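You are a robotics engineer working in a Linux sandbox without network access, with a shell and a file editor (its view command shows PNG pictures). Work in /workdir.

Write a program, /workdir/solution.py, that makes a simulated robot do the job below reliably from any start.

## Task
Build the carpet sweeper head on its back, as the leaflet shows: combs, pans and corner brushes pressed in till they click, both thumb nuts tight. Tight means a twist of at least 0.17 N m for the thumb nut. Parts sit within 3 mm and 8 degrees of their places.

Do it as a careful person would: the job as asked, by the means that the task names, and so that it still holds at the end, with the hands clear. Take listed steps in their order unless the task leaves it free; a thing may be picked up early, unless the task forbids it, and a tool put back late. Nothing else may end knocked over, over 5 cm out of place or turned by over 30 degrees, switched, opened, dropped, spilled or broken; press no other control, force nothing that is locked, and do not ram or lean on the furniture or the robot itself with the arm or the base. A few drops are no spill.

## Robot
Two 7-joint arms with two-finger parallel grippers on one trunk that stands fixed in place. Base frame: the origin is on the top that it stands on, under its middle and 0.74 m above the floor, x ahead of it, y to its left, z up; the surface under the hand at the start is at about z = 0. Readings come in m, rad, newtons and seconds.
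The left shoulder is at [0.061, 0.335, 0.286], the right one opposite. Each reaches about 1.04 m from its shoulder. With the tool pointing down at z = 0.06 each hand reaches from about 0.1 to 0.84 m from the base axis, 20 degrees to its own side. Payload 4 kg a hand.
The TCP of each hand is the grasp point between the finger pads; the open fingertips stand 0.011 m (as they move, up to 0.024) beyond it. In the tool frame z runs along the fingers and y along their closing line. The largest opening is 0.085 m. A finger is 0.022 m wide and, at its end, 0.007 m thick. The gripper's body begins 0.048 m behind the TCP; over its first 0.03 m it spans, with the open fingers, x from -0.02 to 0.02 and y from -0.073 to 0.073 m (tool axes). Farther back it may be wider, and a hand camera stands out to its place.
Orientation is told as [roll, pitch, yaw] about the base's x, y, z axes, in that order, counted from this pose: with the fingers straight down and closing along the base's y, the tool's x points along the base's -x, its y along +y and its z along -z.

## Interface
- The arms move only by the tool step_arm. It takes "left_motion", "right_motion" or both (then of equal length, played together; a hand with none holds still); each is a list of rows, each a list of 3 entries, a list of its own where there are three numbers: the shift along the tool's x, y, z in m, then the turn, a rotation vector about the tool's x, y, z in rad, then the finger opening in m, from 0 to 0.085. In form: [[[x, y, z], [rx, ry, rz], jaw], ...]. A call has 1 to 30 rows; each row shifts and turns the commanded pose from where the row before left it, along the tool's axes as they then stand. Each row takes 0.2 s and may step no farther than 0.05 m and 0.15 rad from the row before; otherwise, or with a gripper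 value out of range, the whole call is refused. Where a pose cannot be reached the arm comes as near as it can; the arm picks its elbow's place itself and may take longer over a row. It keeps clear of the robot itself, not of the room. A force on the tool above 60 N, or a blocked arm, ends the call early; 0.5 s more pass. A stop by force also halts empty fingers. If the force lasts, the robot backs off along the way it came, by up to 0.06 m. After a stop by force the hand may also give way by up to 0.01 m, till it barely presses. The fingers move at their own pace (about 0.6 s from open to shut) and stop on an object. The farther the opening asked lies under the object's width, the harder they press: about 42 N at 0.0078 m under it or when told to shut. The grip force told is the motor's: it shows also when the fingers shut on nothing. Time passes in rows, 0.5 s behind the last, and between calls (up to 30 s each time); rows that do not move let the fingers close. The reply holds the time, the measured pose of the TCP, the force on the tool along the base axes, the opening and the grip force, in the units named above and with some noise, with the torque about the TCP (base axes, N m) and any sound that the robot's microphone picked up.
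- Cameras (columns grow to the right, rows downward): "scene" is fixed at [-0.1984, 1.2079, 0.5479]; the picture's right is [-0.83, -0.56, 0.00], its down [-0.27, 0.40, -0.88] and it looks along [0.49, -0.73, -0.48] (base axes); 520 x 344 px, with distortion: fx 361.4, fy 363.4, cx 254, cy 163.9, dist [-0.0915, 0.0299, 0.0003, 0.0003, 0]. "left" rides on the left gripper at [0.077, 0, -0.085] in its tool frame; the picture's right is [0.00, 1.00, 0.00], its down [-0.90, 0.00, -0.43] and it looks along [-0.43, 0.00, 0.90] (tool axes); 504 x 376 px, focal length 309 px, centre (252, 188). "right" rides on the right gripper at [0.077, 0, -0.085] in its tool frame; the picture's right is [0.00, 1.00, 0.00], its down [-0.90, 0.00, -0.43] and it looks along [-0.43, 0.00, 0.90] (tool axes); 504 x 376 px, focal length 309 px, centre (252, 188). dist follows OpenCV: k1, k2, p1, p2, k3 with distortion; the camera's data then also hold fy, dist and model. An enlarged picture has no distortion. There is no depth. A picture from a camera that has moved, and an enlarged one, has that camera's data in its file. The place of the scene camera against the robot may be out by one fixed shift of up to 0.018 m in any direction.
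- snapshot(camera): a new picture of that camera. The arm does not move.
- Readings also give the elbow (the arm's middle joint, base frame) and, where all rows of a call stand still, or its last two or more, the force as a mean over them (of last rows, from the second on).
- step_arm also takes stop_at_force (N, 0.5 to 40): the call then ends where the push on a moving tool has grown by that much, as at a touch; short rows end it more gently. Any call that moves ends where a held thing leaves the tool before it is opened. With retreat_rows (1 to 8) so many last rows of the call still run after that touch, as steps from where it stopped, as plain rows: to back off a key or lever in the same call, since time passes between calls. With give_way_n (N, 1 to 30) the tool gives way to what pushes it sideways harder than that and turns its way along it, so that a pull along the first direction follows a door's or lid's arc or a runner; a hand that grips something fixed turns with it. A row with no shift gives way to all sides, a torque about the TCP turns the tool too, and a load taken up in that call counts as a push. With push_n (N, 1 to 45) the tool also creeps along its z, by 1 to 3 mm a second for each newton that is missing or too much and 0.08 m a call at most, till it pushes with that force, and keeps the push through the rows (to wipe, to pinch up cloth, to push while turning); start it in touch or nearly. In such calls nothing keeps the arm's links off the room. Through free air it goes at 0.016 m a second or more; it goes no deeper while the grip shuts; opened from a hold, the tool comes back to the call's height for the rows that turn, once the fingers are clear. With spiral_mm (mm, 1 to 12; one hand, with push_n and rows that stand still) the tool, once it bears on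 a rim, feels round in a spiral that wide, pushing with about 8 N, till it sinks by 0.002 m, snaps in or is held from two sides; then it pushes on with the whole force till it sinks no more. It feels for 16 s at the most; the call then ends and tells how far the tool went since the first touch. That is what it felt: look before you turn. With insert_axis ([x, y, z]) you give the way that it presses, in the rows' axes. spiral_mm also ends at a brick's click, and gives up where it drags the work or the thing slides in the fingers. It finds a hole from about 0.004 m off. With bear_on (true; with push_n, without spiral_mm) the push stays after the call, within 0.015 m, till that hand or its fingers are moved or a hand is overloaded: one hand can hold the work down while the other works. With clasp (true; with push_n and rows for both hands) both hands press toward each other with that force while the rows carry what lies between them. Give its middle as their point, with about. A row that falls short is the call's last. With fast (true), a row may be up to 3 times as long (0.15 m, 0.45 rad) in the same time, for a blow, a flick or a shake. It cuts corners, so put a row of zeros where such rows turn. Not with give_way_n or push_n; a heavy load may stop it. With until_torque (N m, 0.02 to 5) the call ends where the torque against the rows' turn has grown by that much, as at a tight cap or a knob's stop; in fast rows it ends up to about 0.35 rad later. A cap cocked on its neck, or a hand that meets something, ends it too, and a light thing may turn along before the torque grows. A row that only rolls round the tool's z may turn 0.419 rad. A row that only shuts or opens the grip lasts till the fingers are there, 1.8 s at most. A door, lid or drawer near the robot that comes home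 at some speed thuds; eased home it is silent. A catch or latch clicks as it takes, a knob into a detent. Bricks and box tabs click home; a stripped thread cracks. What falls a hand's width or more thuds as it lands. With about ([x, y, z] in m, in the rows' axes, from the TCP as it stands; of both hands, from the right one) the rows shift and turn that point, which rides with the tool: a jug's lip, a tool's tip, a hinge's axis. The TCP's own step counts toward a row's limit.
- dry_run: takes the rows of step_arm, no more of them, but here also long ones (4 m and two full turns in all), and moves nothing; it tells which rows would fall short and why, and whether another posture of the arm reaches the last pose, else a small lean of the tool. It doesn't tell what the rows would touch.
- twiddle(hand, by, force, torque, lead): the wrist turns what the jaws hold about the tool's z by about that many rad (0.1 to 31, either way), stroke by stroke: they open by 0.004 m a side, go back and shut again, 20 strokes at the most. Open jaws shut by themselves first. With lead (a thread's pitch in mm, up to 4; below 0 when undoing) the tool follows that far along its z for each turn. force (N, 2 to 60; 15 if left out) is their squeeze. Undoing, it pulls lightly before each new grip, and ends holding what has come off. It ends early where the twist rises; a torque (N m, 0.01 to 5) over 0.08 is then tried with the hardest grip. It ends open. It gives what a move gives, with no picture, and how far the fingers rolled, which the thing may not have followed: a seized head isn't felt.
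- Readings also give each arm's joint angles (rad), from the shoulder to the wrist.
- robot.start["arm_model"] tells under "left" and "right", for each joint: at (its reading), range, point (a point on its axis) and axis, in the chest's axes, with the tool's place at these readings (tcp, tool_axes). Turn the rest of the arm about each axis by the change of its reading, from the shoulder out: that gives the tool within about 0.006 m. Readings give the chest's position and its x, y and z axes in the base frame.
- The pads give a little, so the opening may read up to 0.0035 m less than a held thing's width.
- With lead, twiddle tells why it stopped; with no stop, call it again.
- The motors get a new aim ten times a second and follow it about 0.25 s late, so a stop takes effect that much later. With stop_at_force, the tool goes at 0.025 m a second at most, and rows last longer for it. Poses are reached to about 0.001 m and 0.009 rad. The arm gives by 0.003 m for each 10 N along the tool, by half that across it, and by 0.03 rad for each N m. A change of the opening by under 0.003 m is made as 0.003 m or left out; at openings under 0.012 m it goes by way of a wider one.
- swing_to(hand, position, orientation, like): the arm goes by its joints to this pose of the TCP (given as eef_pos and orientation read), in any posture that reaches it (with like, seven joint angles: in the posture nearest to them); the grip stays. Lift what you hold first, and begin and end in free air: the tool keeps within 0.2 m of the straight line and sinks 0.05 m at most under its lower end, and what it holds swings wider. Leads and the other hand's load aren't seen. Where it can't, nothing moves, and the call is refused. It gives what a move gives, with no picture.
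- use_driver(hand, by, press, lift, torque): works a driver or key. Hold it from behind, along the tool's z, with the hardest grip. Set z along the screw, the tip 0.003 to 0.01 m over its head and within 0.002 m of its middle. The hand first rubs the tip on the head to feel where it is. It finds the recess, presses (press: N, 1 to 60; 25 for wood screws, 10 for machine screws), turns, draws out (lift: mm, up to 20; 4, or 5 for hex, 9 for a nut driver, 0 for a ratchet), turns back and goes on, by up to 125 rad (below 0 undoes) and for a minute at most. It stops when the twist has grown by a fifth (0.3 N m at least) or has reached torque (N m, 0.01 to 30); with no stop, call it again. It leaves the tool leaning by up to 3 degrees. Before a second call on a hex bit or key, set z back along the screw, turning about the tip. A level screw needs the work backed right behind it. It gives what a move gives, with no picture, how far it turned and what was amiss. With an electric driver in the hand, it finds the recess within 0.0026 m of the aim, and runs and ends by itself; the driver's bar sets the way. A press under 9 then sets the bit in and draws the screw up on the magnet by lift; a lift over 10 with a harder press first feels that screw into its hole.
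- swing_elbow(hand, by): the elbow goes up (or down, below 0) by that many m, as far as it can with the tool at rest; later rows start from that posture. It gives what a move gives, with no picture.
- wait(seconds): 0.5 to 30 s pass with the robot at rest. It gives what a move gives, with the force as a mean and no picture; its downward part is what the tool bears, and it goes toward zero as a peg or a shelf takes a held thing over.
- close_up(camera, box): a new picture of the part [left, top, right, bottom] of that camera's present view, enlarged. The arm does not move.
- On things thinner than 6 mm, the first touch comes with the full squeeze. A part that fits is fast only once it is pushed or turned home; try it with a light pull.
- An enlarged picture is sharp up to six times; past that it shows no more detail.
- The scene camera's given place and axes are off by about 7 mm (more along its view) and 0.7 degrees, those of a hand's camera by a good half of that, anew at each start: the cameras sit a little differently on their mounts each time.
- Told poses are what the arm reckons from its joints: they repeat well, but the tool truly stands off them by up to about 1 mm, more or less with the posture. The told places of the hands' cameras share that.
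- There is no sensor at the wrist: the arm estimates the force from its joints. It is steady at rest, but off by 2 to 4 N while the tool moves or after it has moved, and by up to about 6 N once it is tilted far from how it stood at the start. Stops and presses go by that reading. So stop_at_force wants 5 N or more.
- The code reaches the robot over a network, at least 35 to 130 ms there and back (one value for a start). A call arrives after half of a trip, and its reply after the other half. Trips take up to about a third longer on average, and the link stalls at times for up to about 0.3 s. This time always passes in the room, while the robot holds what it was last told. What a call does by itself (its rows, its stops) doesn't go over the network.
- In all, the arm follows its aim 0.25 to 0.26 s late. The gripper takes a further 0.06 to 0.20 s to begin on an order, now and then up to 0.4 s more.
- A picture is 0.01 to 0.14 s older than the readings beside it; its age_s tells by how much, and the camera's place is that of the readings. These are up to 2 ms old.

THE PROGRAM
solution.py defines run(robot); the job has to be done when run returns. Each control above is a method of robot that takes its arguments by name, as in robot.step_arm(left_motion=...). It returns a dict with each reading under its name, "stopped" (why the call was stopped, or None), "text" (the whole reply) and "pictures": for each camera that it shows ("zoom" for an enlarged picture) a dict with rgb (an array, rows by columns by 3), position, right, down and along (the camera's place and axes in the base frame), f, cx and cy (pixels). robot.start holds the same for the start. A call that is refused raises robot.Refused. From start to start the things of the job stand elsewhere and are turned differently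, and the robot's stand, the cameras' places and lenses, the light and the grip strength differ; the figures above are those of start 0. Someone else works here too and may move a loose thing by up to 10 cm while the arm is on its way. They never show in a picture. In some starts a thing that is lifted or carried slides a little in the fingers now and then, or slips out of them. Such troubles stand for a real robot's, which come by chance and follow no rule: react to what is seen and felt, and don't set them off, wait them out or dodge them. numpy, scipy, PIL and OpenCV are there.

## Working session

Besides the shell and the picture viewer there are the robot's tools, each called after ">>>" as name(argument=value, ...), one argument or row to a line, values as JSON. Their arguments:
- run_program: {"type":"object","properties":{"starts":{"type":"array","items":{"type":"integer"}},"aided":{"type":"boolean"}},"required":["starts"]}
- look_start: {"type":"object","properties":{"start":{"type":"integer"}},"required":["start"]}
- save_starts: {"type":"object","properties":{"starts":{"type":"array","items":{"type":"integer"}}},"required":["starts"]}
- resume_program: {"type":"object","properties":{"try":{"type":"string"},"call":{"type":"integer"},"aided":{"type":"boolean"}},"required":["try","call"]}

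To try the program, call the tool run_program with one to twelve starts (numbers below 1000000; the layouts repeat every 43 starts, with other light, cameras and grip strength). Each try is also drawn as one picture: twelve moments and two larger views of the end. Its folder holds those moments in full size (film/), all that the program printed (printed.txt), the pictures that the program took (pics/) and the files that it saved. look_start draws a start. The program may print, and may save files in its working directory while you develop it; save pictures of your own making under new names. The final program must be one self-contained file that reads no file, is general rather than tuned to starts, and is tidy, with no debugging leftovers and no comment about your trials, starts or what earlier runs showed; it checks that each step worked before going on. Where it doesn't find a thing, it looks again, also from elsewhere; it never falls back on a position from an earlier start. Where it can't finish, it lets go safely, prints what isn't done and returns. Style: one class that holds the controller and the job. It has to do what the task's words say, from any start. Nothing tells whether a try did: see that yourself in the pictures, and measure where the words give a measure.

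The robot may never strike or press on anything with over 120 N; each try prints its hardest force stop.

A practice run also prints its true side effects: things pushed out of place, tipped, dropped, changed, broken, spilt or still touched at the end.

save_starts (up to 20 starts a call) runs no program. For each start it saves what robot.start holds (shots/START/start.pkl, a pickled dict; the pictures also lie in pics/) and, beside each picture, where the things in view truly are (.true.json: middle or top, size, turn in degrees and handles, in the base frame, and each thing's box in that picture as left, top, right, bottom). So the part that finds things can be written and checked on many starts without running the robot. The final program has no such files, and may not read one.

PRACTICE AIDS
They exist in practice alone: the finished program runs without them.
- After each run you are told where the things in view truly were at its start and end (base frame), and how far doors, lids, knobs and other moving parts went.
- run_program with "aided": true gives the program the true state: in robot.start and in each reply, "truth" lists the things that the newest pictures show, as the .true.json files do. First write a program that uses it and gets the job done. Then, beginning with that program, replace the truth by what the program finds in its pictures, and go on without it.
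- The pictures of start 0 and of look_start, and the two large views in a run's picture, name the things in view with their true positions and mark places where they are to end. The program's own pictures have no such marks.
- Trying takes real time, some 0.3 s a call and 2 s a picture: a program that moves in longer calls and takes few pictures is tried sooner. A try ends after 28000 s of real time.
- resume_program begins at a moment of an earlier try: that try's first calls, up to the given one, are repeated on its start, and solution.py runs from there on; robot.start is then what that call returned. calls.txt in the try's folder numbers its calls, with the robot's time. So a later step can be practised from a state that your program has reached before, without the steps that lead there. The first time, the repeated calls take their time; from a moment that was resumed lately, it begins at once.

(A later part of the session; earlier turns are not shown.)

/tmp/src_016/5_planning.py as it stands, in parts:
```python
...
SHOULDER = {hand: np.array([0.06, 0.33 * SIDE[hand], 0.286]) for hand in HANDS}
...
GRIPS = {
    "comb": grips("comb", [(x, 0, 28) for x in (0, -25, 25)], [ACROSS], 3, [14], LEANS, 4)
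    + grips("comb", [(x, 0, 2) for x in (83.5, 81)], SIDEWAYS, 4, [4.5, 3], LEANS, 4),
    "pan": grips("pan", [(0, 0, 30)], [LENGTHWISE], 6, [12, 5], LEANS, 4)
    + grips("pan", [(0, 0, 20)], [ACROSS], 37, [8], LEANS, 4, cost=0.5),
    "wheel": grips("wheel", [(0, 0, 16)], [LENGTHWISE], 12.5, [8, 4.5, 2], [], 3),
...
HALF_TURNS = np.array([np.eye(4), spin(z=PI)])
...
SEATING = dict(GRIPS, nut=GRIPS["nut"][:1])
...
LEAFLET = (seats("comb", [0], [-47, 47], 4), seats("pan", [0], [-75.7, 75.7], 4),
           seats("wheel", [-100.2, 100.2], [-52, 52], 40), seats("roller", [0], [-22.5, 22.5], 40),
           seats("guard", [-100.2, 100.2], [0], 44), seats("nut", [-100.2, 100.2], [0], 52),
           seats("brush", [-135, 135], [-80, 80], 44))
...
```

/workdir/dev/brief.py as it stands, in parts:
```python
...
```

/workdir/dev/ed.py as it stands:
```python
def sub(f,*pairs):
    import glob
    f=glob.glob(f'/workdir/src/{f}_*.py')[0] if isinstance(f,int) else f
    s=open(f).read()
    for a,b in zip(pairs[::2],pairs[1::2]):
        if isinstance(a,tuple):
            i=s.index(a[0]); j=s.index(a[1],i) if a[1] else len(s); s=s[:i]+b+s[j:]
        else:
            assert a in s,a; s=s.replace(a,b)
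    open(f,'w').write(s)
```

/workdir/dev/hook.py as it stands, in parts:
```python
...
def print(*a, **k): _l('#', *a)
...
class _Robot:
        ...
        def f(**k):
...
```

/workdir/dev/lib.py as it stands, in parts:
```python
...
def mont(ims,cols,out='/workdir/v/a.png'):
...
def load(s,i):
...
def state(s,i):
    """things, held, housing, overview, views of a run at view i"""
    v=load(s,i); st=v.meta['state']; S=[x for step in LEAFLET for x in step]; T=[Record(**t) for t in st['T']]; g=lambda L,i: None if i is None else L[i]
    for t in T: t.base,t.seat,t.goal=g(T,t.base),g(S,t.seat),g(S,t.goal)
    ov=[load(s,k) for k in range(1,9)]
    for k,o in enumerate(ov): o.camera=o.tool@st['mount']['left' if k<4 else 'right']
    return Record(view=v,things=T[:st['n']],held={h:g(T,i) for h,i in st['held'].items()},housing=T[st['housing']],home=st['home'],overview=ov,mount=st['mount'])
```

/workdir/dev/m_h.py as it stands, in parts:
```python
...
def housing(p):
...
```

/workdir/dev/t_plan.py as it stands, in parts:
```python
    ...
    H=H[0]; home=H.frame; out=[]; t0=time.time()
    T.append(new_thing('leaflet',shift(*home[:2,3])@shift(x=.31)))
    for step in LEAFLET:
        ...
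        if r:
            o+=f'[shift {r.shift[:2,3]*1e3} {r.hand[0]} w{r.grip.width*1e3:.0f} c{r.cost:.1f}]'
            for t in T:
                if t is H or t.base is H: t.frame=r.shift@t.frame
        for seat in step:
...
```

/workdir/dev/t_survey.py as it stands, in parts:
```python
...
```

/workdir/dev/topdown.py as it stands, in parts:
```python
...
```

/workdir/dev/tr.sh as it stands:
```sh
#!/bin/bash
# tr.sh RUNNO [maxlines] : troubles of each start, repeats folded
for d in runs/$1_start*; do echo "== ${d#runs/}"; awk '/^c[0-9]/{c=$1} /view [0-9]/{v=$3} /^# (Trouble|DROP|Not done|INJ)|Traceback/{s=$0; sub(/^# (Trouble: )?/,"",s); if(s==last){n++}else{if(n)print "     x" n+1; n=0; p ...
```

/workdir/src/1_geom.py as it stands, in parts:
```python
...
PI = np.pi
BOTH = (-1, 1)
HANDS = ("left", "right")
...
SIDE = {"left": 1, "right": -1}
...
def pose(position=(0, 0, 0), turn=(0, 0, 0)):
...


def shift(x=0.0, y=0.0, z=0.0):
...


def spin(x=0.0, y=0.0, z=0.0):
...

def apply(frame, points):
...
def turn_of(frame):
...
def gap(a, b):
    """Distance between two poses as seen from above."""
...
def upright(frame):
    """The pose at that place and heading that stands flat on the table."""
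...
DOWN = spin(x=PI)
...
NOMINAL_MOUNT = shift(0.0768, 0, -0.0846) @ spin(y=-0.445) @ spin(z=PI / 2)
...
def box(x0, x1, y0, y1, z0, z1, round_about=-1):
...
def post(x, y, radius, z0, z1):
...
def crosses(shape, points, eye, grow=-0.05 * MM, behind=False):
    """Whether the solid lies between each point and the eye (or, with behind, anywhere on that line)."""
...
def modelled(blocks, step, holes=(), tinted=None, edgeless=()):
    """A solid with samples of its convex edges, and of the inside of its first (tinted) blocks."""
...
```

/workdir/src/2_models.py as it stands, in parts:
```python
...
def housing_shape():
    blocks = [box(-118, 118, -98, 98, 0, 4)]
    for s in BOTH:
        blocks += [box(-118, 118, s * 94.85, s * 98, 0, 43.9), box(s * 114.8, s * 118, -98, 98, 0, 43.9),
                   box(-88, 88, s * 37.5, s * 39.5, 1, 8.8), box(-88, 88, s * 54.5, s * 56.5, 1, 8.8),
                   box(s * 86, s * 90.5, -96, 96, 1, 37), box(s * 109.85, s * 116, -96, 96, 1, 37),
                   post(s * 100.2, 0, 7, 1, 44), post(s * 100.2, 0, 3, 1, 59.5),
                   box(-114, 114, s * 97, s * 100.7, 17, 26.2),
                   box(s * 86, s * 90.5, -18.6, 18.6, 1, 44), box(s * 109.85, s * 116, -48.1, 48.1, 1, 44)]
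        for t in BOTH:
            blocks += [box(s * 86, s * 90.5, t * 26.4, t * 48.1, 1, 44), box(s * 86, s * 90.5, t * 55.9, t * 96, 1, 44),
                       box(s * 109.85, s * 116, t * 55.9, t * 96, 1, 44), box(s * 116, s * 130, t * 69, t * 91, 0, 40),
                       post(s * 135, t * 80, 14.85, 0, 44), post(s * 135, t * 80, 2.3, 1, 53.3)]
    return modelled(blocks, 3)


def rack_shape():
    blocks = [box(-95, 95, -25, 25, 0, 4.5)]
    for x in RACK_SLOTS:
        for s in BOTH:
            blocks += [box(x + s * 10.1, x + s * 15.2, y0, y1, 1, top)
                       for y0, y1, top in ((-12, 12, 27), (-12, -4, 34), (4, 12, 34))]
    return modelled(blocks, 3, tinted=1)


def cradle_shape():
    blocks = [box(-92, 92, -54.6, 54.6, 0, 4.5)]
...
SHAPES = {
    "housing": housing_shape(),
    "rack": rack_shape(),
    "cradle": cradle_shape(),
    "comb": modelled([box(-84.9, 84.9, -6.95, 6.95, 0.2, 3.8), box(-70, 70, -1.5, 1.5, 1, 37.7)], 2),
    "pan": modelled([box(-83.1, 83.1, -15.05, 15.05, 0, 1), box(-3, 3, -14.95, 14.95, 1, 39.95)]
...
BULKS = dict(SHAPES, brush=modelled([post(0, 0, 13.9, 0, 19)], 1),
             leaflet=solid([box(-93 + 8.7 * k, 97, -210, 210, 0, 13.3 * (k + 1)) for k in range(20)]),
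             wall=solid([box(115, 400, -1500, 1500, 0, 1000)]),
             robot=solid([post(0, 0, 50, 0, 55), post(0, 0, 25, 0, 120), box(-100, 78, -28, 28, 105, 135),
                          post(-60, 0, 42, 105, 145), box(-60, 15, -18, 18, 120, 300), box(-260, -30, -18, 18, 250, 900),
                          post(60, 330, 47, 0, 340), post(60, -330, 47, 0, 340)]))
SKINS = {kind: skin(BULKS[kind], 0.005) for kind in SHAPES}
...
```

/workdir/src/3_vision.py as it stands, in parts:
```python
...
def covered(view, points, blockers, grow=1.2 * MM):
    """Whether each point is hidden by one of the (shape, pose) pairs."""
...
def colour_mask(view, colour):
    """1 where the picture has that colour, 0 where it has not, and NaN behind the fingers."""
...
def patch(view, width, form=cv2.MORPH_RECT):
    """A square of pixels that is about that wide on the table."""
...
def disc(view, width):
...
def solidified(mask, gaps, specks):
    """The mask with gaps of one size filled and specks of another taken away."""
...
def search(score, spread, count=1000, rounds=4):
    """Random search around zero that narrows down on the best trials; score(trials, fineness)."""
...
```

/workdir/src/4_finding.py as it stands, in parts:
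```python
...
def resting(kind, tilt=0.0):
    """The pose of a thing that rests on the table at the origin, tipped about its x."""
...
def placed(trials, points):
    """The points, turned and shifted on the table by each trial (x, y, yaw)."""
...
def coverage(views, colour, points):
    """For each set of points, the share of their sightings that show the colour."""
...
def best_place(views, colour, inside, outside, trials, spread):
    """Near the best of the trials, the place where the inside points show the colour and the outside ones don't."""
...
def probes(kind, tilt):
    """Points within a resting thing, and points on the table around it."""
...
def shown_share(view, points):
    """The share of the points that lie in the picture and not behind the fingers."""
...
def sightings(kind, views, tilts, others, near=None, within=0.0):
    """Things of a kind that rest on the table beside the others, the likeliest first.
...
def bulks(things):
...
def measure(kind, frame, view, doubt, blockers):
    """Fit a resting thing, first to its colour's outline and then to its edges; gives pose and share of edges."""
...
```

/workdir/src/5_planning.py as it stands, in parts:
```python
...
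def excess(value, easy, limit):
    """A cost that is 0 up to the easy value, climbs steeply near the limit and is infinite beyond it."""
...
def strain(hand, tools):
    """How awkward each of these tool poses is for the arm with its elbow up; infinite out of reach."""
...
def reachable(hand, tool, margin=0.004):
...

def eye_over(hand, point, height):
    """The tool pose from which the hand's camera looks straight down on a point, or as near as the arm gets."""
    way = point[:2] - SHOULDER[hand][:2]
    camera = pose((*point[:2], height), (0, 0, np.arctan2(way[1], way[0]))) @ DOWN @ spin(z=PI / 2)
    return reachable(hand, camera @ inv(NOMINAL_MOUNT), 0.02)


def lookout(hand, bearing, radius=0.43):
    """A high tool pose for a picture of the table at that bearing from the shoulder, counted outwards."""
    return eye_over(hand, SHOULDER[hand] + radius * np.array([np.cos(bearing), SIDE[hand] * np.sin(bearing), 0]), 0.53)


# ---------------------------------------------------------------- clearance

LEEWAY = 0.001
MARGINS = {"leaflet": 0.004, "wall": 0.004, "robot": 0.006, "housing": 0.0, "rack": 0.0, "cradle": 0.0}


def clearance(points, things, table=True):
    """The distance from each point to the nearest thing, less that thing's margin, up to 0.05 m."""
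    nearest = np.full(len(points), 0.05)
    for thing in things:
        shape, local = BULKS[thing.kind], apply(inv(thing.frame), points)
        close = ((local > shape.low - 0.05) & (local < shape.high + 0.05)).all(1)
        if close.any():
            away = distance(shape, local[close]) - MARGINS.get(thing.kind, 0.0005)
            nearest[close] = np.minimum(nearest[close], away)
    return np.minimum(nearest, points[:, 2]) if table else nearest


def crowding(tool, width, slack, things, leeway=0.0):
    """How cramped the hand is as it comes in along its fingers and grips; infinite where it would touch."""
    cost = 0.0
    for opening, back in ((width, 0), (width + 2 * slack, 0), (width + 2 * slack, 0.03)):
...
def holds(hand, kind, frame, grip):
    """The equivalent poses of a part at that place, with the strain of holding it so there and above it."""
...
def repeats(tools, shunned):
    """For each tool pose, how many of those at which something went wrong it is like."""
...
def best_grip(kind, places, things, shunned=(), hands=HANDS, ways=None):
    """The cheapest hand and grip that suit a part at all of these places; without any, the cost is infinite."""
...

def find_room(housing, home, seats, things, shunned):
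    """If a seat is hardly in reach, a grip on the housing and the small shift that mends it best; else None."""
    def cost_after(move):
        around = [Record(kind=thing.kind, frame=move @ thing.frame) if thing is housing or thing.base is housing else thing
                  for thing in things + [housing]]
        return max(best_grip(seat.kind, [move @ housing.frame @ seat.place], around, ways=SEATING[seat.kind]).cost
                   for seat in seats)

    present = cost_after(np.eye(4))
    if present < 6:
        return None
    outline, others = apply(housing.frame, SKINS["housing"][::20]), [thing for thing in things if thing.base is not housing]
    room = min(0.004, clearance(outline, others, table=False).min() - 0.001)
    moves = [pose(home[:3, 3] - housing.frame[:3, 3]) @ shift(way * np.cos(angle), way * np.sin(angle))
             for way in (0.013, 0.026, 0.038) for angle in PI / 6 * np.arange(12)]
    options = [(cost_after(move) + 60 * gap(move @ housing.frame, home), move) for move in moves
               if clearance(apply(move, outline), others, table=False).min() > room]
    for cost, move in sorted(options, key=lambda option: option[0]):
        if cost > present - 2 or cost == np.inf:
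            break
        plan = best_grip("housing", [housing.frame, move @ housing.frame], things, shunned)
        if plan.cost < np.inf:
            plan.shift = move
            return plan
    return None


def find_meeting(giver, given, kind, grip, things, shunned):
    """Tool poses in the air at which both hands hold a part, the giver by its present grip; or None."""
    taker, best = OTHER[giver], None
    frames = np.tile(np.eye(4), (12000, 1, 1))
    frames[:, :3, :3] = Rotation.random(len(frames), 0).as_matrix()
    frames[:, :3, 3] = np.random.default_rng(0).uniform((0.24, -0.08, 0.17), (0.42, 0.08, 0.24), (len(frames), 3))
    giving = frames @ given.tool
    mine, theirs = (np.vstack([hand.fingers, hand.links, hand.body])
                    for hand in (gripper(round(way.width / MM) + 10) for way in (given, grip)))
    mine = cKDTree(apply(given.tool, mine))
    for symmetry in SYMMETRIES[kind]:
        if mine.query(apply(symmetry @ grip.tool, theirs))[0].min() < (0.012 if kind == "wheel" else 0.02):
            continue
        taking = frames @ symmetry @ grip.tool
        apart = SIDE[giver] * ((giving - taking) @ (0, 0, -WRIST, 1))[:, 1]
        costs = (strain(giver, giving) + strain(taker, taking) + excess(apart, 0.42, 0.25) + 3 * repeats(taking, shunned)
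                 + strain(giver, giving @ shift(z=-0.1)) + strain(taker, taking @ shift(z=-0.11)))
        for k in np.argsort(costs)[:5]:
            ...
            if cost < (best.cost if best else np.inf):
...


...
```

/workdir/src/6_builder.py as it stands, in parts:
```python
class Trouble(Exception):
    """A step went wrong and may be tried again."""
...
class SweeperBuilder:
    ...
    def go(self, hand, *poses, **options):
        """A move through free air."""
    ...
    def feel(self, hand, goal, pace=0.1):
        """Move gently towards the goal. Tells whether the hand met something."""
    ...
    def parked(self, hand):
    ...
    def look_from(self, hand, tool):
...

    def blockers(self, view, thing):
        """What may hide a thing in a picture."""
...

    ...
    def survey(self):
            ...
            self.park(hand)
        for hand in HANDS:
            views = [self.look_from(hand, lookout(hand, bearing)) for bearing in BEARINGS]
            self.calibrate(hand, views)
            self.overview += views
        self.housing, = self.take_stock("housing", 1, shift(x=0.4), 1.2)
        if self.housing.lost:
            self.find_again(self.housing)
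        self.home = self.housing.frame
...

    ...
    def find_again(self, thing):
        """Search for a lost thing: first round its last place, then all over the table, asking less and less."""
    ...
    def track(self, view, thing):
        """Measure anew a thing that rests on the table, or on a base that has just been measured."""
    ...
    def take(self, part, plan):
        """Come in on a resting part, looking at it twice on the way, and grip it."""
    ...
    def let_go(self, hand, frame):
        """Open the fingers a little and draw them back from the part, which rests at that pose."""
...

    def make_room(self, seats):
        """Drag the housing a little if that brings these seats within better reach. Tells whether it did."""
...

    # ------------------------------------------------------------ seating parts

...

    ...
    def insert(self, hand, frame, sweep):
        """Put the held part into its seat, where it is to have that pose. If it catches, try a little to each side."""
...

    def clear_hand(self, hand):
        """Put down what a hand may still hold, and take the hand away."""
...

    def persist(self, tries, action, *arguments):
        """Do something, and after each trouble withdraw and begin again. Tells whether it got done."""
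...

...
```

```bash
cd /workdir; bash dev/tr.sh 016 9 | grep -A9 start38; python3 dev/brief.py 016_start38 0 9999 "make_room|tighten|view .*(take_aim)" | tail -12 | cut -c1-200; python3 dev/topdown.py 016_start38
```

```text
== 016_start38
c418 v74 the left hand has no clear way.
     x4
c492 v85 the nut can't be passed to the other hand.
     x4
c498 v85 swing_to was refused: it found no way there; nothing moved.
     x4
c499 v85 the nut can't be passed to the other hand.
     x3
c506 v85 Not done: 1 x nut, 4 x brush.
c333 view 58 insert/take_aim
c362 view 63 insert/take_aim
c365 view 64 insert/take_aim
c390 view 69 insert/take_aim
c393 view 70 insert/take_aim
c429 view 75 insert/take_aim
c432 view 76 insert/take_aim
c462 view 81 insert/take_aim
c465 view 82 insert/take_aim
c470 t684 l insert/tighten n0 [284.4 592. 79.8] F [0.28, 0.3, 1.78] o35.3 g0 fingers rolled: 17.977 | strokes: 6
c471 t754 l insert/tighten n0 [283.9 593. 76.7] F [-1.61, -1.18, 1.22] o35.3 g0 fingers rolled: 15.882 | strokes: 6
c472 t789 l insert/tighten n0 [282.8 592.9 76.7] F [-0.81, 0.3, 1.33] o35.3 g0 fingers rolled: 3.368 | strokes: 4 | stopped: the twist at the wrist rose to the torque asked for
```

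```bash
cd /workdir; grep -h "lower nut" runs/01[56]_*/log.txt | tr -d '#[]' | awk '{printf "%s(%s,%s,%s) ",$3,$4,$5,$6}'; echo; cat > /tmp/t.py <<'EOF'
exec(open('/workdir/dev/lib.py').read())
S=state('016_start38',83); H=S.housing; T=[t for t in S.things if t is not H]
print('home',S.home[:2,3],turn_of(S.home)[2],'now',H.frame[:2,3],turn_of(H.frame)[2]); print([(t.kind,t.frame[:2,3].round(3).tolist()) for t in T if not t.base])
for seat in LEAFLET[4]:
    P=H.frame@seat.place; print(P[:3,3],[(h,round(norm(P[:2,3]-SHOULDER[h][:2]),3),holds(h,'nut',P,SEATING['nut'][0])[1].min()) for h in HANDS])
for way in (.013,.026,.038,.046):
    o=[]
    for a in PI/6*np.arange(12):
        move=pose(S.home[:3,3]-H.frame[:3,3])@shift(way*np.cos(a),way*np.sin(a))
        around=[Record(kind=t.kind,frame=move@t.frame) if t is H or t.base is H else t for t in T+[H]]
        c=max(best_grip('nut',[move@H.frame@s.place],around,ways=SEATING['nut']).cost for s in LEAFLET[4][1:])
        c0=max(best_grip('nut',[move@H.frame@s.place],around,ways=SEATING['nut']).cost for s in LEAFLET[4][:1])
        if max(c,c0)<np.inf: o.append(f"{np.degrees(a):.0f}:{c0:.1f},{c:.1f}/g{best_grip('housing',[H.frame,move@H.frame],T).cost:.1f}/r{clearance(apply(move@H.frame,SKINS['housing'][::20]),[t for t in T if t.base is not H],False).min()*1e3:.0f}")
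    print(way,o)
S=state('016_start11',130); v=load('016_start11',132); cv2.imwrite('v/b.png',np.nan_to_num(colour_mask(v,'red'),nan=.3)*255)
print(measure('housing',S.housing.frame,v,2.5,[v.hand])[1], coverage([v],'red',apply(S.housing.frame,probes('housing',0)[0])[None]),coverage([v],'red',apply(S.housing.frame,probes('housing',0)[1])[None]))
EOF
python3 /tmp/t.py; python3 -c "
import cv2,numpy as np
a=cv2.imread('/workdir/v/a.png');b=cv2.imread('/workdir/v/b.png');a=cv2.resize(a,None,fx=500/a.shape[0],fy=500/a.shape[0]);b=cv2.resize(b,(670,500));cv2.imwrite('/workdir/v/a.png',np.hstack([a,b]))"
```

```text
True(-0.5,0.6,2.2) True(0.9,0.4,2.3) True(0.5,-0.3,6.5) True(0.3,0.1,5.4) True(-0.6,0.7,4.) True(-0.1,-0.,3.7) True(0.9,-0.1,2.5) True(-0.3,-0.5,3.6) True(0.1,0.5,3.8) True(0.1,0.5,6.1) True(1.,0.2,6.5) True(0.9,0.6,3.1) True(1.9,0.9,6.6) True(0.8,-0.2,4.2) True(1.5,0.1,5.3) True(0.5,0.2,3.7) True(0.7,0.4,4.2) True(-0.1,-0.4,4.6) True(0.2,0.4,5.4) True(0.,-0.,4.1) True(2.2,0.6,6.3) 
home [0.2  0.55] -2.69810862439515 now [0.19 0.55] -2.6919476069679638
[('robot', [0.0, 0.0]), ('leaflet', [0.597, 0.521]), ('cradle', [0.173, 0.834]), ('rack', [0.229, 0.234]), ('nut', [0.145, 0.274]), ('brush', [0.484, 0.169]), ('brush', [0.464, 0.102]), ('brush', [0.401, 0.154]), ('brush', [0.309, 0.004])]
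[0.28 0.59 0.04] [('left', np.float64(0.345), np.float64(0.0027662029407041953)), ('right', np.float64(0.949), np.float64(inf))]
[0.1  0.5  0.04] [('left', np.float64(0.18), np.float64(inf)), ('right', np.float64(0.836), np.float64(inf))]
0.013 []
0.026 []
0.038 []
0.046 []
0.6477351711108028 [0.6] [0.44][ WARN:0@5.849] global loadsave.cpp:1063 imwrite_ Unsupported depth image for selected encoder is fallbacked to CV_8U.
```

View /workdir/v/a.png

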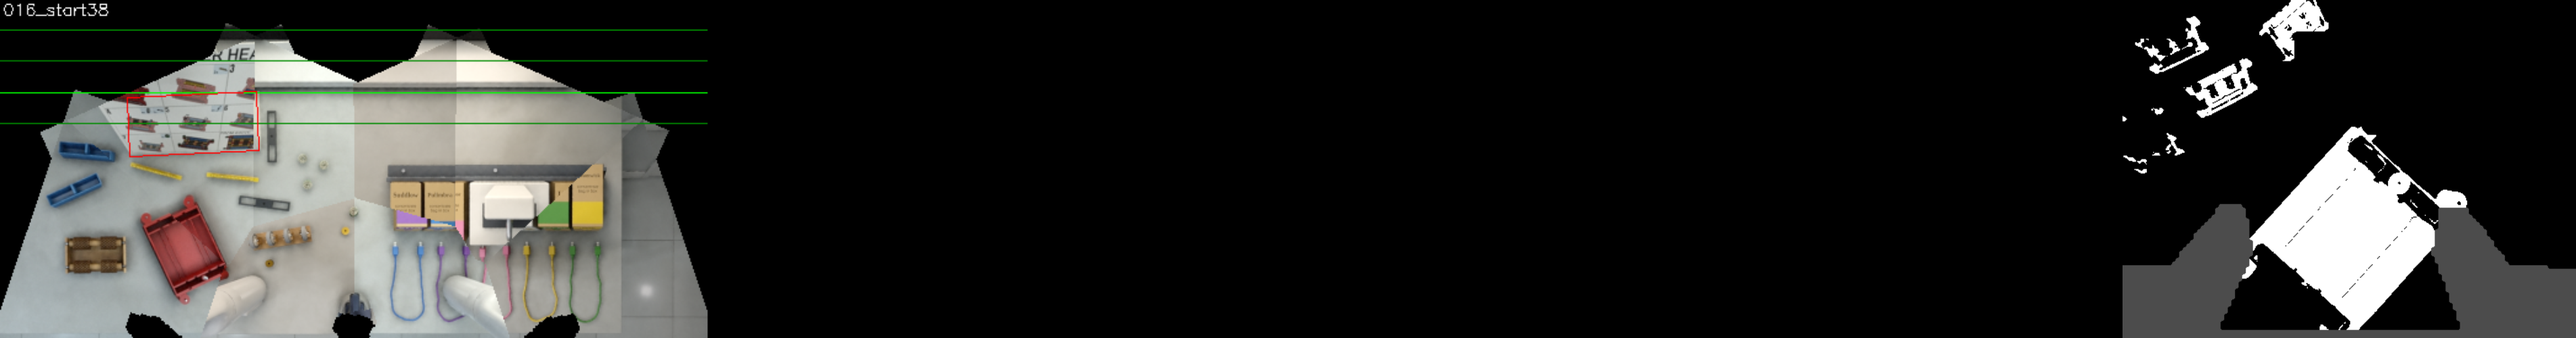

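```bash
cd /workdir; cat > /tmp/e.py <<'EOF'
import sys; sys.path.insert(0,'/workdir/dev')
from ed import sub
sub(1, "    return modelled(blocks, 3)\n\n\ndef rack", "    return modelled(blocks, 3, tinted=1)\n\n\ndef rack") if False else None
sub(2, "    return modelled(blocks, 3)\n\n\ndef rack", "    return modelled(blocks, 3, tinted=1)\n\n\ndef rack") if '    return modelled(blocks, 3)\n\n\ndef rack' in open('/workdir/src/2_models.py').read() else print('no')
sub(5, ("def find_room(", "def find_meeting("), '''def find_room(housing, home, seats, things, shunned):
    """If a seat is hardly in reach, a grip on the housing and the pose near home that mends it best; else None."""
    def cost_at(frame):
        move = frame @ inv(housing.frame)
        around = [Record(kind=thing.kind, frame=move @ thing.frame) if thing is housing or thing.base is housing else thing
                  for thing in things + [housing]]
        return max(best_grip(seat.kind, [frame @ seat.place], around, ways=SEATING[seat.kind]).cost for seat in seats)

    present = cost_at(housing.frame)
    if present < 6:
        return None
    outline, others = SKINS["housing"][::20], [thing for thing in things if thing.base is not housing]
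    room = min(0.004, clearance(apply(housing.frame, outline), others, table=False).min() - 0.001)
    options = []
    for way, angle, turn in product((0.013, 0.026, 0.04, 0.06, 0.08), PI / 6 * np.arange(12), (0, -0.3, 0.3)):
        frame, toll = shift(way * np.cos(angle), way * np.sin(angle)) @ home @ spin(z=turn), 60 * way + 6 * abs(turn)
        if clearance(apply(frame, outline), others, table=False).min() > room:
            options.append((toll + cost_at(frame), toll, frame))
    for cost, toll, frame in sorted(options, key=lambda option: option[0]):
        if cost - toll < present - 3:
            plan = drag_plan(housing, frame, things, shunned)
            if plan:
                return plan
    return None


def drag_plan(housing, frame, things, shunned):
    """A grip by which the housing can be dragged to that pose, or None."""
    move = frame @ inv(housing.frame)
    riders = [Record(kind=thing.kind, frame=move @ thing.frame) for thing in things if thing.base is housing]
    around = riders + [thing for thing in things if thing.base is not housing]
    ways = [(hand, grip, turn) for hand in HANDS for grip in GRIPS["housing"] for turn in HALF_TURNS]
    best = None
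    for hand, grip, turn in ways:
        here, there = (place @ turn @ grip.tool for place in (housing.frame, frame))
        cost = grip.cost + 1.5 * repeats(here[None], shunned) + sum(strain(hand, tool) for tool in (here, there, shift(z=0.05) @ here))
        if cost < (best.cost if best else np.inf):
            cost += crowding(here, grip.width, grip.slack, things) + crowding(there, grip.width, grip.slack, around)
            if cost < (best.cost if best else np.inf):
                best = Record(cost=cost, hand=hand, grip=grip, frames=[housing.frame @ turn], goal=frame)
    return best


''')
sub(6, ("    def make_room(", "    # ------------------------------------------------------------ seating parts"), '''    def drag(self, plan):
        """Slide the housing over the table, and look where it has come to stand."""
        hand, housing = plan.hand, self.housing
        self.take(housing, plan)
        try:
            self.go(hand, plan.goal @ inv(upright(housing.frame)) @ self.tool(hand), pace=0.05, rest=2, stop_at_force=25)
        finally:
            if self.held[hand]:
                self.let_go(hand, upright(self.tool(hand) @ housing.tool_part))
        self.track(self.look_at(housing.frame[:3, 3], 0.4), housing)

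    def make_room(self, seats):
        """Drag the housing a little if that brings these seats within better reach. Tells whether it did."""
        plan = find_room(self.housing, self.home, seats, self.placed(self.housing), self.shunned)
        if plan:
            self.drag(plan)
        return plan is not None

    def bring_home(self):
        """Drag the housing back if the work has taken it far from where it stood."""
        if self.housing.lost:
            self.find_again(self.housing)
        for _ in range(3):
            miss = inv(self.home) @ self.housing.frame
            if norm(miss[:2, 3]) < 0.035 and norm(turn_of(miss)) < 0.35:
                return
            plans = (drag_plan(self.housing, self.home @ pose(rest * miss[:3, 3], rest * turn_of(miss)),
                               self.placed(self.housing), self.shunned) for rest in (0, 0.3, 0.6))
            plan = next(filter(None, plans), None)
            if plan:
                self.drag(plan)
        raise Trouble("the housing is not back in its place")

''',
'''        for hand in HANDS:
            self.persist(5, self.clear_hand, hand)
''', '''        for hand in HANDS:
            self.persist(5, self.put_down, hand)
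        if self.home is not None:
            self.persist(3, self.bring_home)
        for hand in HANDS:
            self.persist(5, self.park, hand)
''',
('''    def clear_hand(''', "    def persist("), '''    def put_down(self, hand):
        """Put down what a hand may still hold."""
        if self.held[hand]:
            self.feel(hand, shift(z=-self.tool(hand)[2, 3]) @ self.tool(hand))
            self.let_go(hand, self.tool(hand) @ self.held[hand].tool_part)

''',
"    def blockers(", '''    def look_at(self, point, distance, earlier=()):
        """A picture of a point from about that distance, and from another side than these views."""
        options = [(cost + 0.5 * self.parked(hand), hand, tool) for hand in HANDS
                   for cost, tool in vantages(hand, point, distance, self.placed(), earlier)]
        for _, hand, tool in sorted(options, key=lambda option: option[0]):
            if self.room(hand, tool) > 0.03:
                return self.look_from(hand, tool)
        raise Trouble("there is no place to look from")

    def blockers(''')
sub(5, ("def eye_over(", "# ---------------------------------------------------------------- clearance"), '''def lookout(hand, bearing, radius=0.43):
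    """A high tool pose from which the camera looks straight down on the table, at that bearing counted outwards."""
    camera = pose((*SHOULDER[hand][:2], 0.53), (0, 0, SIDE[hand] * bearing)) @ shift(x=radius) @ DOWN @ spin(z=PI / 2)
    return reachable(hand, camera @ inv(NOMINAL_MOUNT), 0.02)


def vantages(hand, point, distance, things, earlier):
    """Tool poses in reach, each with its cost, from which the camera has a steep and free view of a point."""
    random, count = np.random.default_rng(len(earlier)), 1500
    cameras = np.tile(np.eye(4), (count, 1, 1))
    cameras[:, :3, :3] = (Rotation.from_rotvec(random.normal(size=(count, 3)) * (0.3, 0.3, 0))
                          * Rotation.from_rotvec(np.outer(random.uniform(-PI, PI, count), (0, 0, 1)))).as_matrix()
    ways, stretch = cameras[:, :3, 2].copy(), random.uniform(1, 1.4, count)
    cameras[:, :3, 3] = point + distance * stretch[:, None] * ways
    tools = cameras @ DOWN @ inv(NOMINAL_MOUNT)
    costs = 0.5 * strain(hand, tools) + excess(np.arccos(ways[:, 2]), 0.1, 0.75) + stretch
    for view in earlier:
        before = view.camera[:3, 3] - point
        costs += 6 * np.maximum(0.65 - norm(ways - before / norm(before), axis=1), 0)
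    for thing in things:
        if thing.kind not in SHAPES:
            costs += 5 * crosses(BULKS[thing.kind], apply(inv(thing.frame), cameras[:, :3, 3]), apply(inv(thing.frame), point), 0.015)
    return [(costs[k], tools[k]) for k in np.argsort(costs)[:60] if costs[k] < np.inf]


''')
EOF
python3 /tmp/e.py; cat > /tmp/t.py <<'EOF'
exec(open('/workdir/dev/lib.py').read())
S=state('016_start11',130)
for i in (131,132,133,134,135,136):
    v=load('016_start11',i); F=sightings('housing',[v],[0],[t for t in S.things if t is not S.housing and t.base is not S.housing])
    print(i,[(round(f.quality,2),round(gap(f.frame,S.housing.frame)*1e3,1)) for f in F])
S=state('016_start38',83); H=S.housing; T=[t for t in S.things if t is not H]
t0=time.time(); r=find_room(H,S.home,LEAFLET[4][1:],T,[]); d=inv(S.home)@r.goal; print(r.hand,r.cost,d[:2,3],turn_of(d),time.time()-t0)
EOF
python3 /tmp/t.py;  python3 dev/t_survey.py housing 016 015 | cut -d_ -f2 | tr '\n' '|'; sed -i "s/r.shift\[:2,3\]\*1e3}/(inv(home)@r.goal)[:2,3]*1e3} {turn_of(inv(home)@r.goal)[2]:.1f}/; s/            for t in T:/            mv=r.goal@inv(H.frame)\n            for t in T:/; s/r.shift@t.frame/mv@t.frame/; s/shift(x=.31)))/shift(x=.31))); T.append(new_thing('wall',shift(x=max(home[0,3]+.31,.597))))/" dev/t_plan.py
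```

```text
131 []
132 [(np.float64(0.53), np.float64(1.7))]
133 []
134 []
135 [(np.float64(0.62), np.float64(1.0))]
136 []
start1 1 0.91/1|start2 1 0.89/1|start35 1 0.88/1|start38 1 0.36/23|start5 1 0.84/1|start7 1 0.47/27|start0 1 0.39/28|start1 1 0.91/1|start10 1 0.94/1|start11 1 0.38/30|start13 1 0.83/2|start2 1 0.87/1|start21 1 0.89/1|start3 1 0.90/1|start38 1 0.37/27|start6 1 0.87/1|start8 1 0.90/2|start9 1 0.92/2|Traceback (most recent call last):
  File "/tmp/t.py", line 7, in <module>
    t0=time.time(); r=find_room(H,S.home,LEAFLET[4][1:],T,[]); d=inv(S.home)@r.goal; print(r.hand,r.cost,d[:2,3],turn_of(d),time.time()-t0)
                                                                             ^^^^^^
AttributeError: 'NoneType' object has no attribute 'goal'
```

```bash
cd /workdir; cat > /tmp/e.py <<'EOF'
import sys; sys.path.insert(0,'/workdir/dev')
from ed import sub
sub(2, '''    blocks = [box(-118, 118, -98, 98, 0, 4)]
''', '''    blocks = [box(-118, 118, -98, 98, 0, 4)] + [box(-118, 118, s * 94.85, s * 98, 0, 43.9) for s in BOTH]
    blocks += [post(s * 135, t * 80, 14.85, 0, 44) for s in BOTH for t in BOTH]
''', "blocks += [box(-118, 118, s * 94.85, s * 98, 0, 43.9), box(s * 114.8", "blocks += [box(s * 114.8",
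"post(s * 135, t * 80, 14.85, 0, 44), post(s * 135, t * 80, 2.3", "post(s * 135, t * 80, 2.3",
"    return modelled(blocks, 3, tinted=1)\n\n\ndef rack", "    return modelled(blocks, 3, tinted=7)\n\n\ndef rack")
EOF
python3 /tmp/e.py; cat > /tmp/t.py <<'EOF'
exec(open('/workdir/dev/lib.py').read())
S=state('016_start11',130)
for i in (131,132,133,134,135,136):
    v=load('016_start11',i); F=sightings('housing',[v],[0],[t for t in S.things if t is not S.housing and t.base is not S.housing])
    print(i,[(round(f.quality,2),round(gap(f.frame,S.housing.frame)*1e3,1)) for f in F],end=' ')
S=state('016_start38',83); H=S.housing; T=[t for t in S.things if t is not H]
others=[t for t in T if t.base is not H]; outline=SKINS['housing'][::20]
print('\nroom now',clearance(apply(H.frame,outline),others,table=False).min())
for way, angle, turn in product((0.013, 0.026, 0.04, 0.06, 0.08), PI / 6 * np.arange(12), (0, -0.3, 0.3)):
    frame=shift(way * np.cos(angle), way * np.sin(angle)) @ S.home @ spin(z=turn); move=frame@inv(H.frame)
    around=[Record(kind=t.kind,frame=move@t.frame) if t is H or t.base is H else t for t in T+[H]]
    c=best_grip('nut',[frame@LEAFLET[4][1].place],around,ways=SEATING['nut']).cost
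    if c<np.inf: print(way,round(np.degrees(angle)),turn,round(c,1),[(t.kind,round(clearance(apply(frame,outline),[t],table=False).min()*1e3)) for t in others if clearance(apply(frame,outline),[t],table=False).min()<.01],bool(drag_plan(H,frame,T,[])))
EOF
python3 /tmp/t.py;  python3 dev/t_survey.py housing 016 015 | cut -d_ -f2 | tr '\n' '|'
```

```text
131 [] 132 [] 133 [] 134 [] 135 [] 136 [(np.float64(0.36), np.float64(0.5))] 
room now 0.03195076430383479
start1 1 0.91/1|start2 1 0.88/1|start35 1 0.87/0|start38 1 0.86/2|start5 1 0.85/1|start7 1 0.93/2|start0 1 0.88/1|start1 1 0.91/1|start10 1 0.94/1|start11 1 0.84/1|start13 1 0.84/2|start2 1 0.87/1|start21 1 0.89/1|start3 1 0.90/2|start38 1 0.85/2|start6 1 0.87/1|start8 1 0.90/2|start9 1 0.91/2|
```

```bash
cd /workdir; cat > /tmp/e.py <<'EOF'
import sys; sys.path.insert(0,'/workdir/dev')
from ed import sub
sub(2, ''' + [box(-118, 118, s * 94.85, s * 98, 0, 43.9) for s in BOTH]
    blocks += [post(''', ''' + [post(''', "blocks += [box(s * 114.8", "blocks += [box(-118, 118, s * 94.85, s * 98, 0, 43.9), box(s * 114.8", "tinted=7","tinted=5")
sub(4, "        if score > 0.4:", '        if score > (0.2 if kind == "housing" else 0.4):')
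EOF
python3 /tmp/e.py; sed -i 's/LEAFLET\[4\]/LEAFLET[5]/' /tmp/t.py; python3 /tmp/t.py | head -30;  python3 dev/t_survey.py housing 016 015 | cut -d_ -f2 | tr '\n' '|'
```

```text
131 [(np.float64(0.42), np.float64(1.0))] 132 [] 133 [] 134 [] 135 [] 136 [(np.float64(0.36), np.float64(0.7))] 
room now 0.03195076430383479
0.026 30 -0.3 2.9 [] True
0.026 60 -0.3 1.3 [] True
0.026 90 -0.3 1.2 [] True
0.026 120 -0.3 2.0 [] True
0.04 30 -0.3 1.0 [] True
0.04 60 -0.3 0.6 [] True
0.04 90 -0.3 0.6 [] True
0.04 120 -0.3 0.9 [] True
0.06 0 -0.3 2.5 [] True
0.06 30 0 2.0 [] True
0.06 30 -0.3 0.5 [] True
0.06 60 0 0.8 [] True
0.06 60 -0.3 0.2 [] True
0.06 90 0 0.8 [('cradle', 8)] True
0.06 90 -0.3 0.2 [] True
0.06 120 0 2.0 [('cradle', 3)] True
0.06 120 -0.3 0.4 [] True
0.06 150 -0.3 1.1 [] True
0.08 0 -0.3 1.0 [] True
0.08 30 0 0.6 [] True
0.08 30 -0.3 0.2 [] True
0.08 30 0.3 1.3 [] True
0.08 60 0 0.3 [] True
0.08 60 -0.3 0.1 [] True
0.08 60 0.3 0.7 [('cradle', 0)] True
0.08 90 0 0.3 [('cradle', -3)] True
0.08 90 -0.3 0.1 [('cradle', 7)] True
0.08 90 0.3 0.9 [('cradle', -2)] True
start1 1 0.91/1|start2 1 0.88/1|start35 1 0.87/0|start38 1 0.86/2|start5 1 0.85/1|start7 1 0.93/2|start0 1 0.88/1|start1 1 0.91/1|start10 1 0.94/1|start11 1 0.85/1|start13 1 0.83/2|start2 1 0.87/1|start21 1 0.89/1|start3 1 0.91/1|start38 1 0.86/2|start6 1 0.86/1|start8 1 0.90/2|start9 1 0.91/2|
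```

```bash
cd /workdir; cat > /tmp/e.py <<'EOF'
import sys; sys.path.insert(0,'/workdir/dev')
from ed import sub
sub(2, "tinted=5","tinted=1")
sub(4, ("def best_place(", "@lru_cache(maxsize=None)\ndef probes"), '''def best_places(views, colour, inside, outside, trials, spread, turns=(0,)):
    """Near the best trial, turned each way, the place where the inside points show the colour and the outside ones don't."""
    def score(some):
        return coverage(views, colour, placed(some, inside)) - 0.7 * coverage(views, colour, placed(some, outside))

    for start in trials[score(trials).argmax()] + np.outer(turns, (0, 0, 1)):
        change, best = search(lambda some, _: score(start + some), np.array(spread), count=200)
        x, y, yaw = start + change
        yield pose((x, y, 0), (0, 0, yaw)), best


''',
('''    place, score = best_place(views, colour, *probes''', '''            shown = ['''), '''    turns = (0, PI / 2) if kind == "housing" else (0, PI) if 0 < tilt < PI else (0,)
    for place, score in best_places(views, colour, *probes(kind, tilt), trials, (0.15 * shape.radius,) * 2 + (0.12,), turns):
        if score > 0.35:
            frame = place @ resting(kind, tilt)
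''',
'''    """Lay a resting thing over the spots of a coloured blob; a tipped one both ways round."""''','''    """Lay a resting thing over the spots of a coloured blob, in each way that gives about the same outline."""''',
'''return best_place(views, "inked", drawings, margins, trials, (0.02, 0.02, 0.08))[0]''', '''return next(best_places(views, "inked", drawings, margins, trials, (0.02, 0.02, 0.08)))[0]''')
EOF
python3 /tmp/e.py; python3 /tmp/t.py | head -1;  python3 dev/t_survey.py housing 016 015 | cut -d_ -f2 | tr '\n' '|'; echo; for k in comb nut; do python3 dev/t_survey.py $k 016 > /tmp/a.txt & python3 dev/t_survey.py $k 015 > /tmp/b.txt; wait; echo $k; cat /tmp/a.txt /tmp/b.txt | awk -v k=$k '{s=substr($1,10)":"; n=(k=="brush")?6:4; for(i=n;i<=NF&&i<=n+1;i++){split($i,a,"/"); s=s" "a[1]} printf "%s | ", s}'; echo; done
```

```text
131 [(np.float64(0.42), np.float64(1.0))] 132 [(np.float64(0.55), np.float64(1.7))] 133 [] 134 [] 135 [(np.float64(0.62), np.float64(1.0))] 136 [] 
start1 1 0.92/1|start2 1 0.88/1|start35 1 0.89/1|start38 1 0.87/2|start5 1 0.87/0|start7 1 0.94/2|start0 1 0.87/1|start1 1 0.92/1|start10 1 0.94/1|start11 1 0.86/1|start13 1 0.84/2|start2 1 0.87/1|start21 1 0.89/1|start3 1 0.91/1|start38 1 0.88/1|start6 1 0.87/1|start8 1 0.90/2|start9 1 0.92/2|
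comb
0: 0.86 | 1: 0.86 | 10: 0.92 | 11: 0.87 | 13: 0.91 | 2: 0.91 0.43 | 21: 0.89 | 3: 0.91 | 38: 0.91 | 6: 0.89 0.44 | 8: 0.81 | 9: 0.87 0.41 | 1: 0.88 | 2: 0.87 0.41 | 35: 0.88 | 38: 0.89 | 5: 0.92 | 7: 0.96 | 
nut
0: 0.59 0.32 | 1: 0.68 0.59 | 10: 0.65 0.42 | 11: 0.82 0.59 | 13: 0.85 | 2: 0.83 0.36 | 21: 0.86 0.53 | 3: 0.74 0.44 | 38: 0.69 0.36 | 6: 0.61 0.39 | 8: 0.69 0.58 | 9: 0.86 0.57 | 1: 0.64 0.61 | 2: 0.87 0.40 | 35: 0.61 | 38: 0.71 0.45 | 5: 0.91 | 7: 0.95 | 
```

```bash
cd /workdir; cat > /tmp/t.py <<'EOF'
exec(open('/workdir/dev/lib.py').read())
S=state('016_start1',9); kind='nut'; O=[t for t in S.things if t.kind!=kind]
F=sightings(kind,S.overview,[0],O,S.home,.75); f=F[2]; P=apply(f.frame,SHAPES[kind].filling)
print([(t.frame[:3,3],t.frame[2,:3]) for t in O if t.kind=='comb'],f.frame[:3,3])
print([(round(shown_share(v,P),2),round(covered(v,P,bulks(O)).mean(),2)) for v in S.overview])
EOF
python3 /tmp/t.py
```

```text
[(array([ 0.44,  0.29, -0.  ]), array([ 0., -0.,  1.])), (array([0.46, 0.03, 0.01]), array([ 0.  ,  0.99, -0.16]))] [0.46 0.09 0.  ]
[(np.float64(0.0), np.float64(0.68)), (np.float64(1.0), np.float64(0.68)), (np.float64(1.0), np.float64(0.68)), (np.float64(1.0), np.float64(0.68)), (np.float64(0.0), np.float64(0.68)), (np.float64(0.0), np.float64(0.68)), (np.float64(1.0), np.float64(0.68)), (np.float64(1.0), np.float64(0.68))]
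```

```bash
cd /workdir; cat > /tmp/e.py <<'EOF'
import sys; sys.path.insert(0,'/workdir/dev')
from ed import sub
sub(4, "        shown_share(view, points) - covered(view, points, bulks(others)).mean() > 0.3 for view in views)", "        shown_share(view, points) > 0.3 and covered(view, points, bulks(others)).mean() < 0.5 for view in views)")
EOF
python3 /tmp/e.py; cat > /tmp/t.py <<'EOF'
exec(open('/workdir/dev/lib.py').read())
def hsv(view):
    image = view.image; light = image.max(2)
    plain = (light - image.min(2) < 0.3 * light) & (light > 0.7 * np.percentile(light, 70))
    grey = np.median(image[plain], axis=0) if plain.sum() > 500 else np.full(3, 140.0)
    return cv2.split(cv2.cvtColor((image / grey).astype(np.float32), cv2.COLOR_RGB2HSV))
rows=[[],[],[]]
for run,i in [('016_start0',51),('016_start0',53),('016_start0',54),('016_start11',132)]:
    v=load(run,i); hue,s,val=hsv(v)
    slope=np.hypot(cv2.Sobel(val,-1,1,0),cv2.Sobel(val,-1,0,1))/8
    edgy=(slope>.03*(val+.1))
    w=solidified(cv2.morphologyEx(np.uint8(edgy),cv2.MORPH_CLOSE,disc(v,.016))&(s<.25),disc(v,.003),disc(v,.008))
    around=cv2.morphologyEx(cv2.blur(val,(3,3)),cv2.MORPH_CLOSE,patch(v,.045))
    high, low = (cv2.morphologyEx(val, way, disc(v, 0.007)) for way in (cv2.MORPH_CLOSE, cv2.MORPH_OPEN))
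    r=solidified((high-low>.22*(high+.02))&(hue>8)&(hue<42)&(s>.25),disc(v,.005),disc(v,.014))
    g=lambda m:np.repeat(np.clip(np.nan_to_num(m,nan=.3)*255,0,255).astype('u1')[...,None],3,2)
    a=v.rgb[:,:,::-1].copy(); rows[0].append(a); m=a//2; m[w>0]=(0,255,255); m[r>0]=(255,0,255); rows[1].append(m)
mont([cv2.resize(x,None,fx=.8,fy=.8,interpolation=cv2.INTER_AREA) for x in rows[0]+rows[1]],4)
EOF
python3 /tmp/t.py
```

```text
(no output)
```

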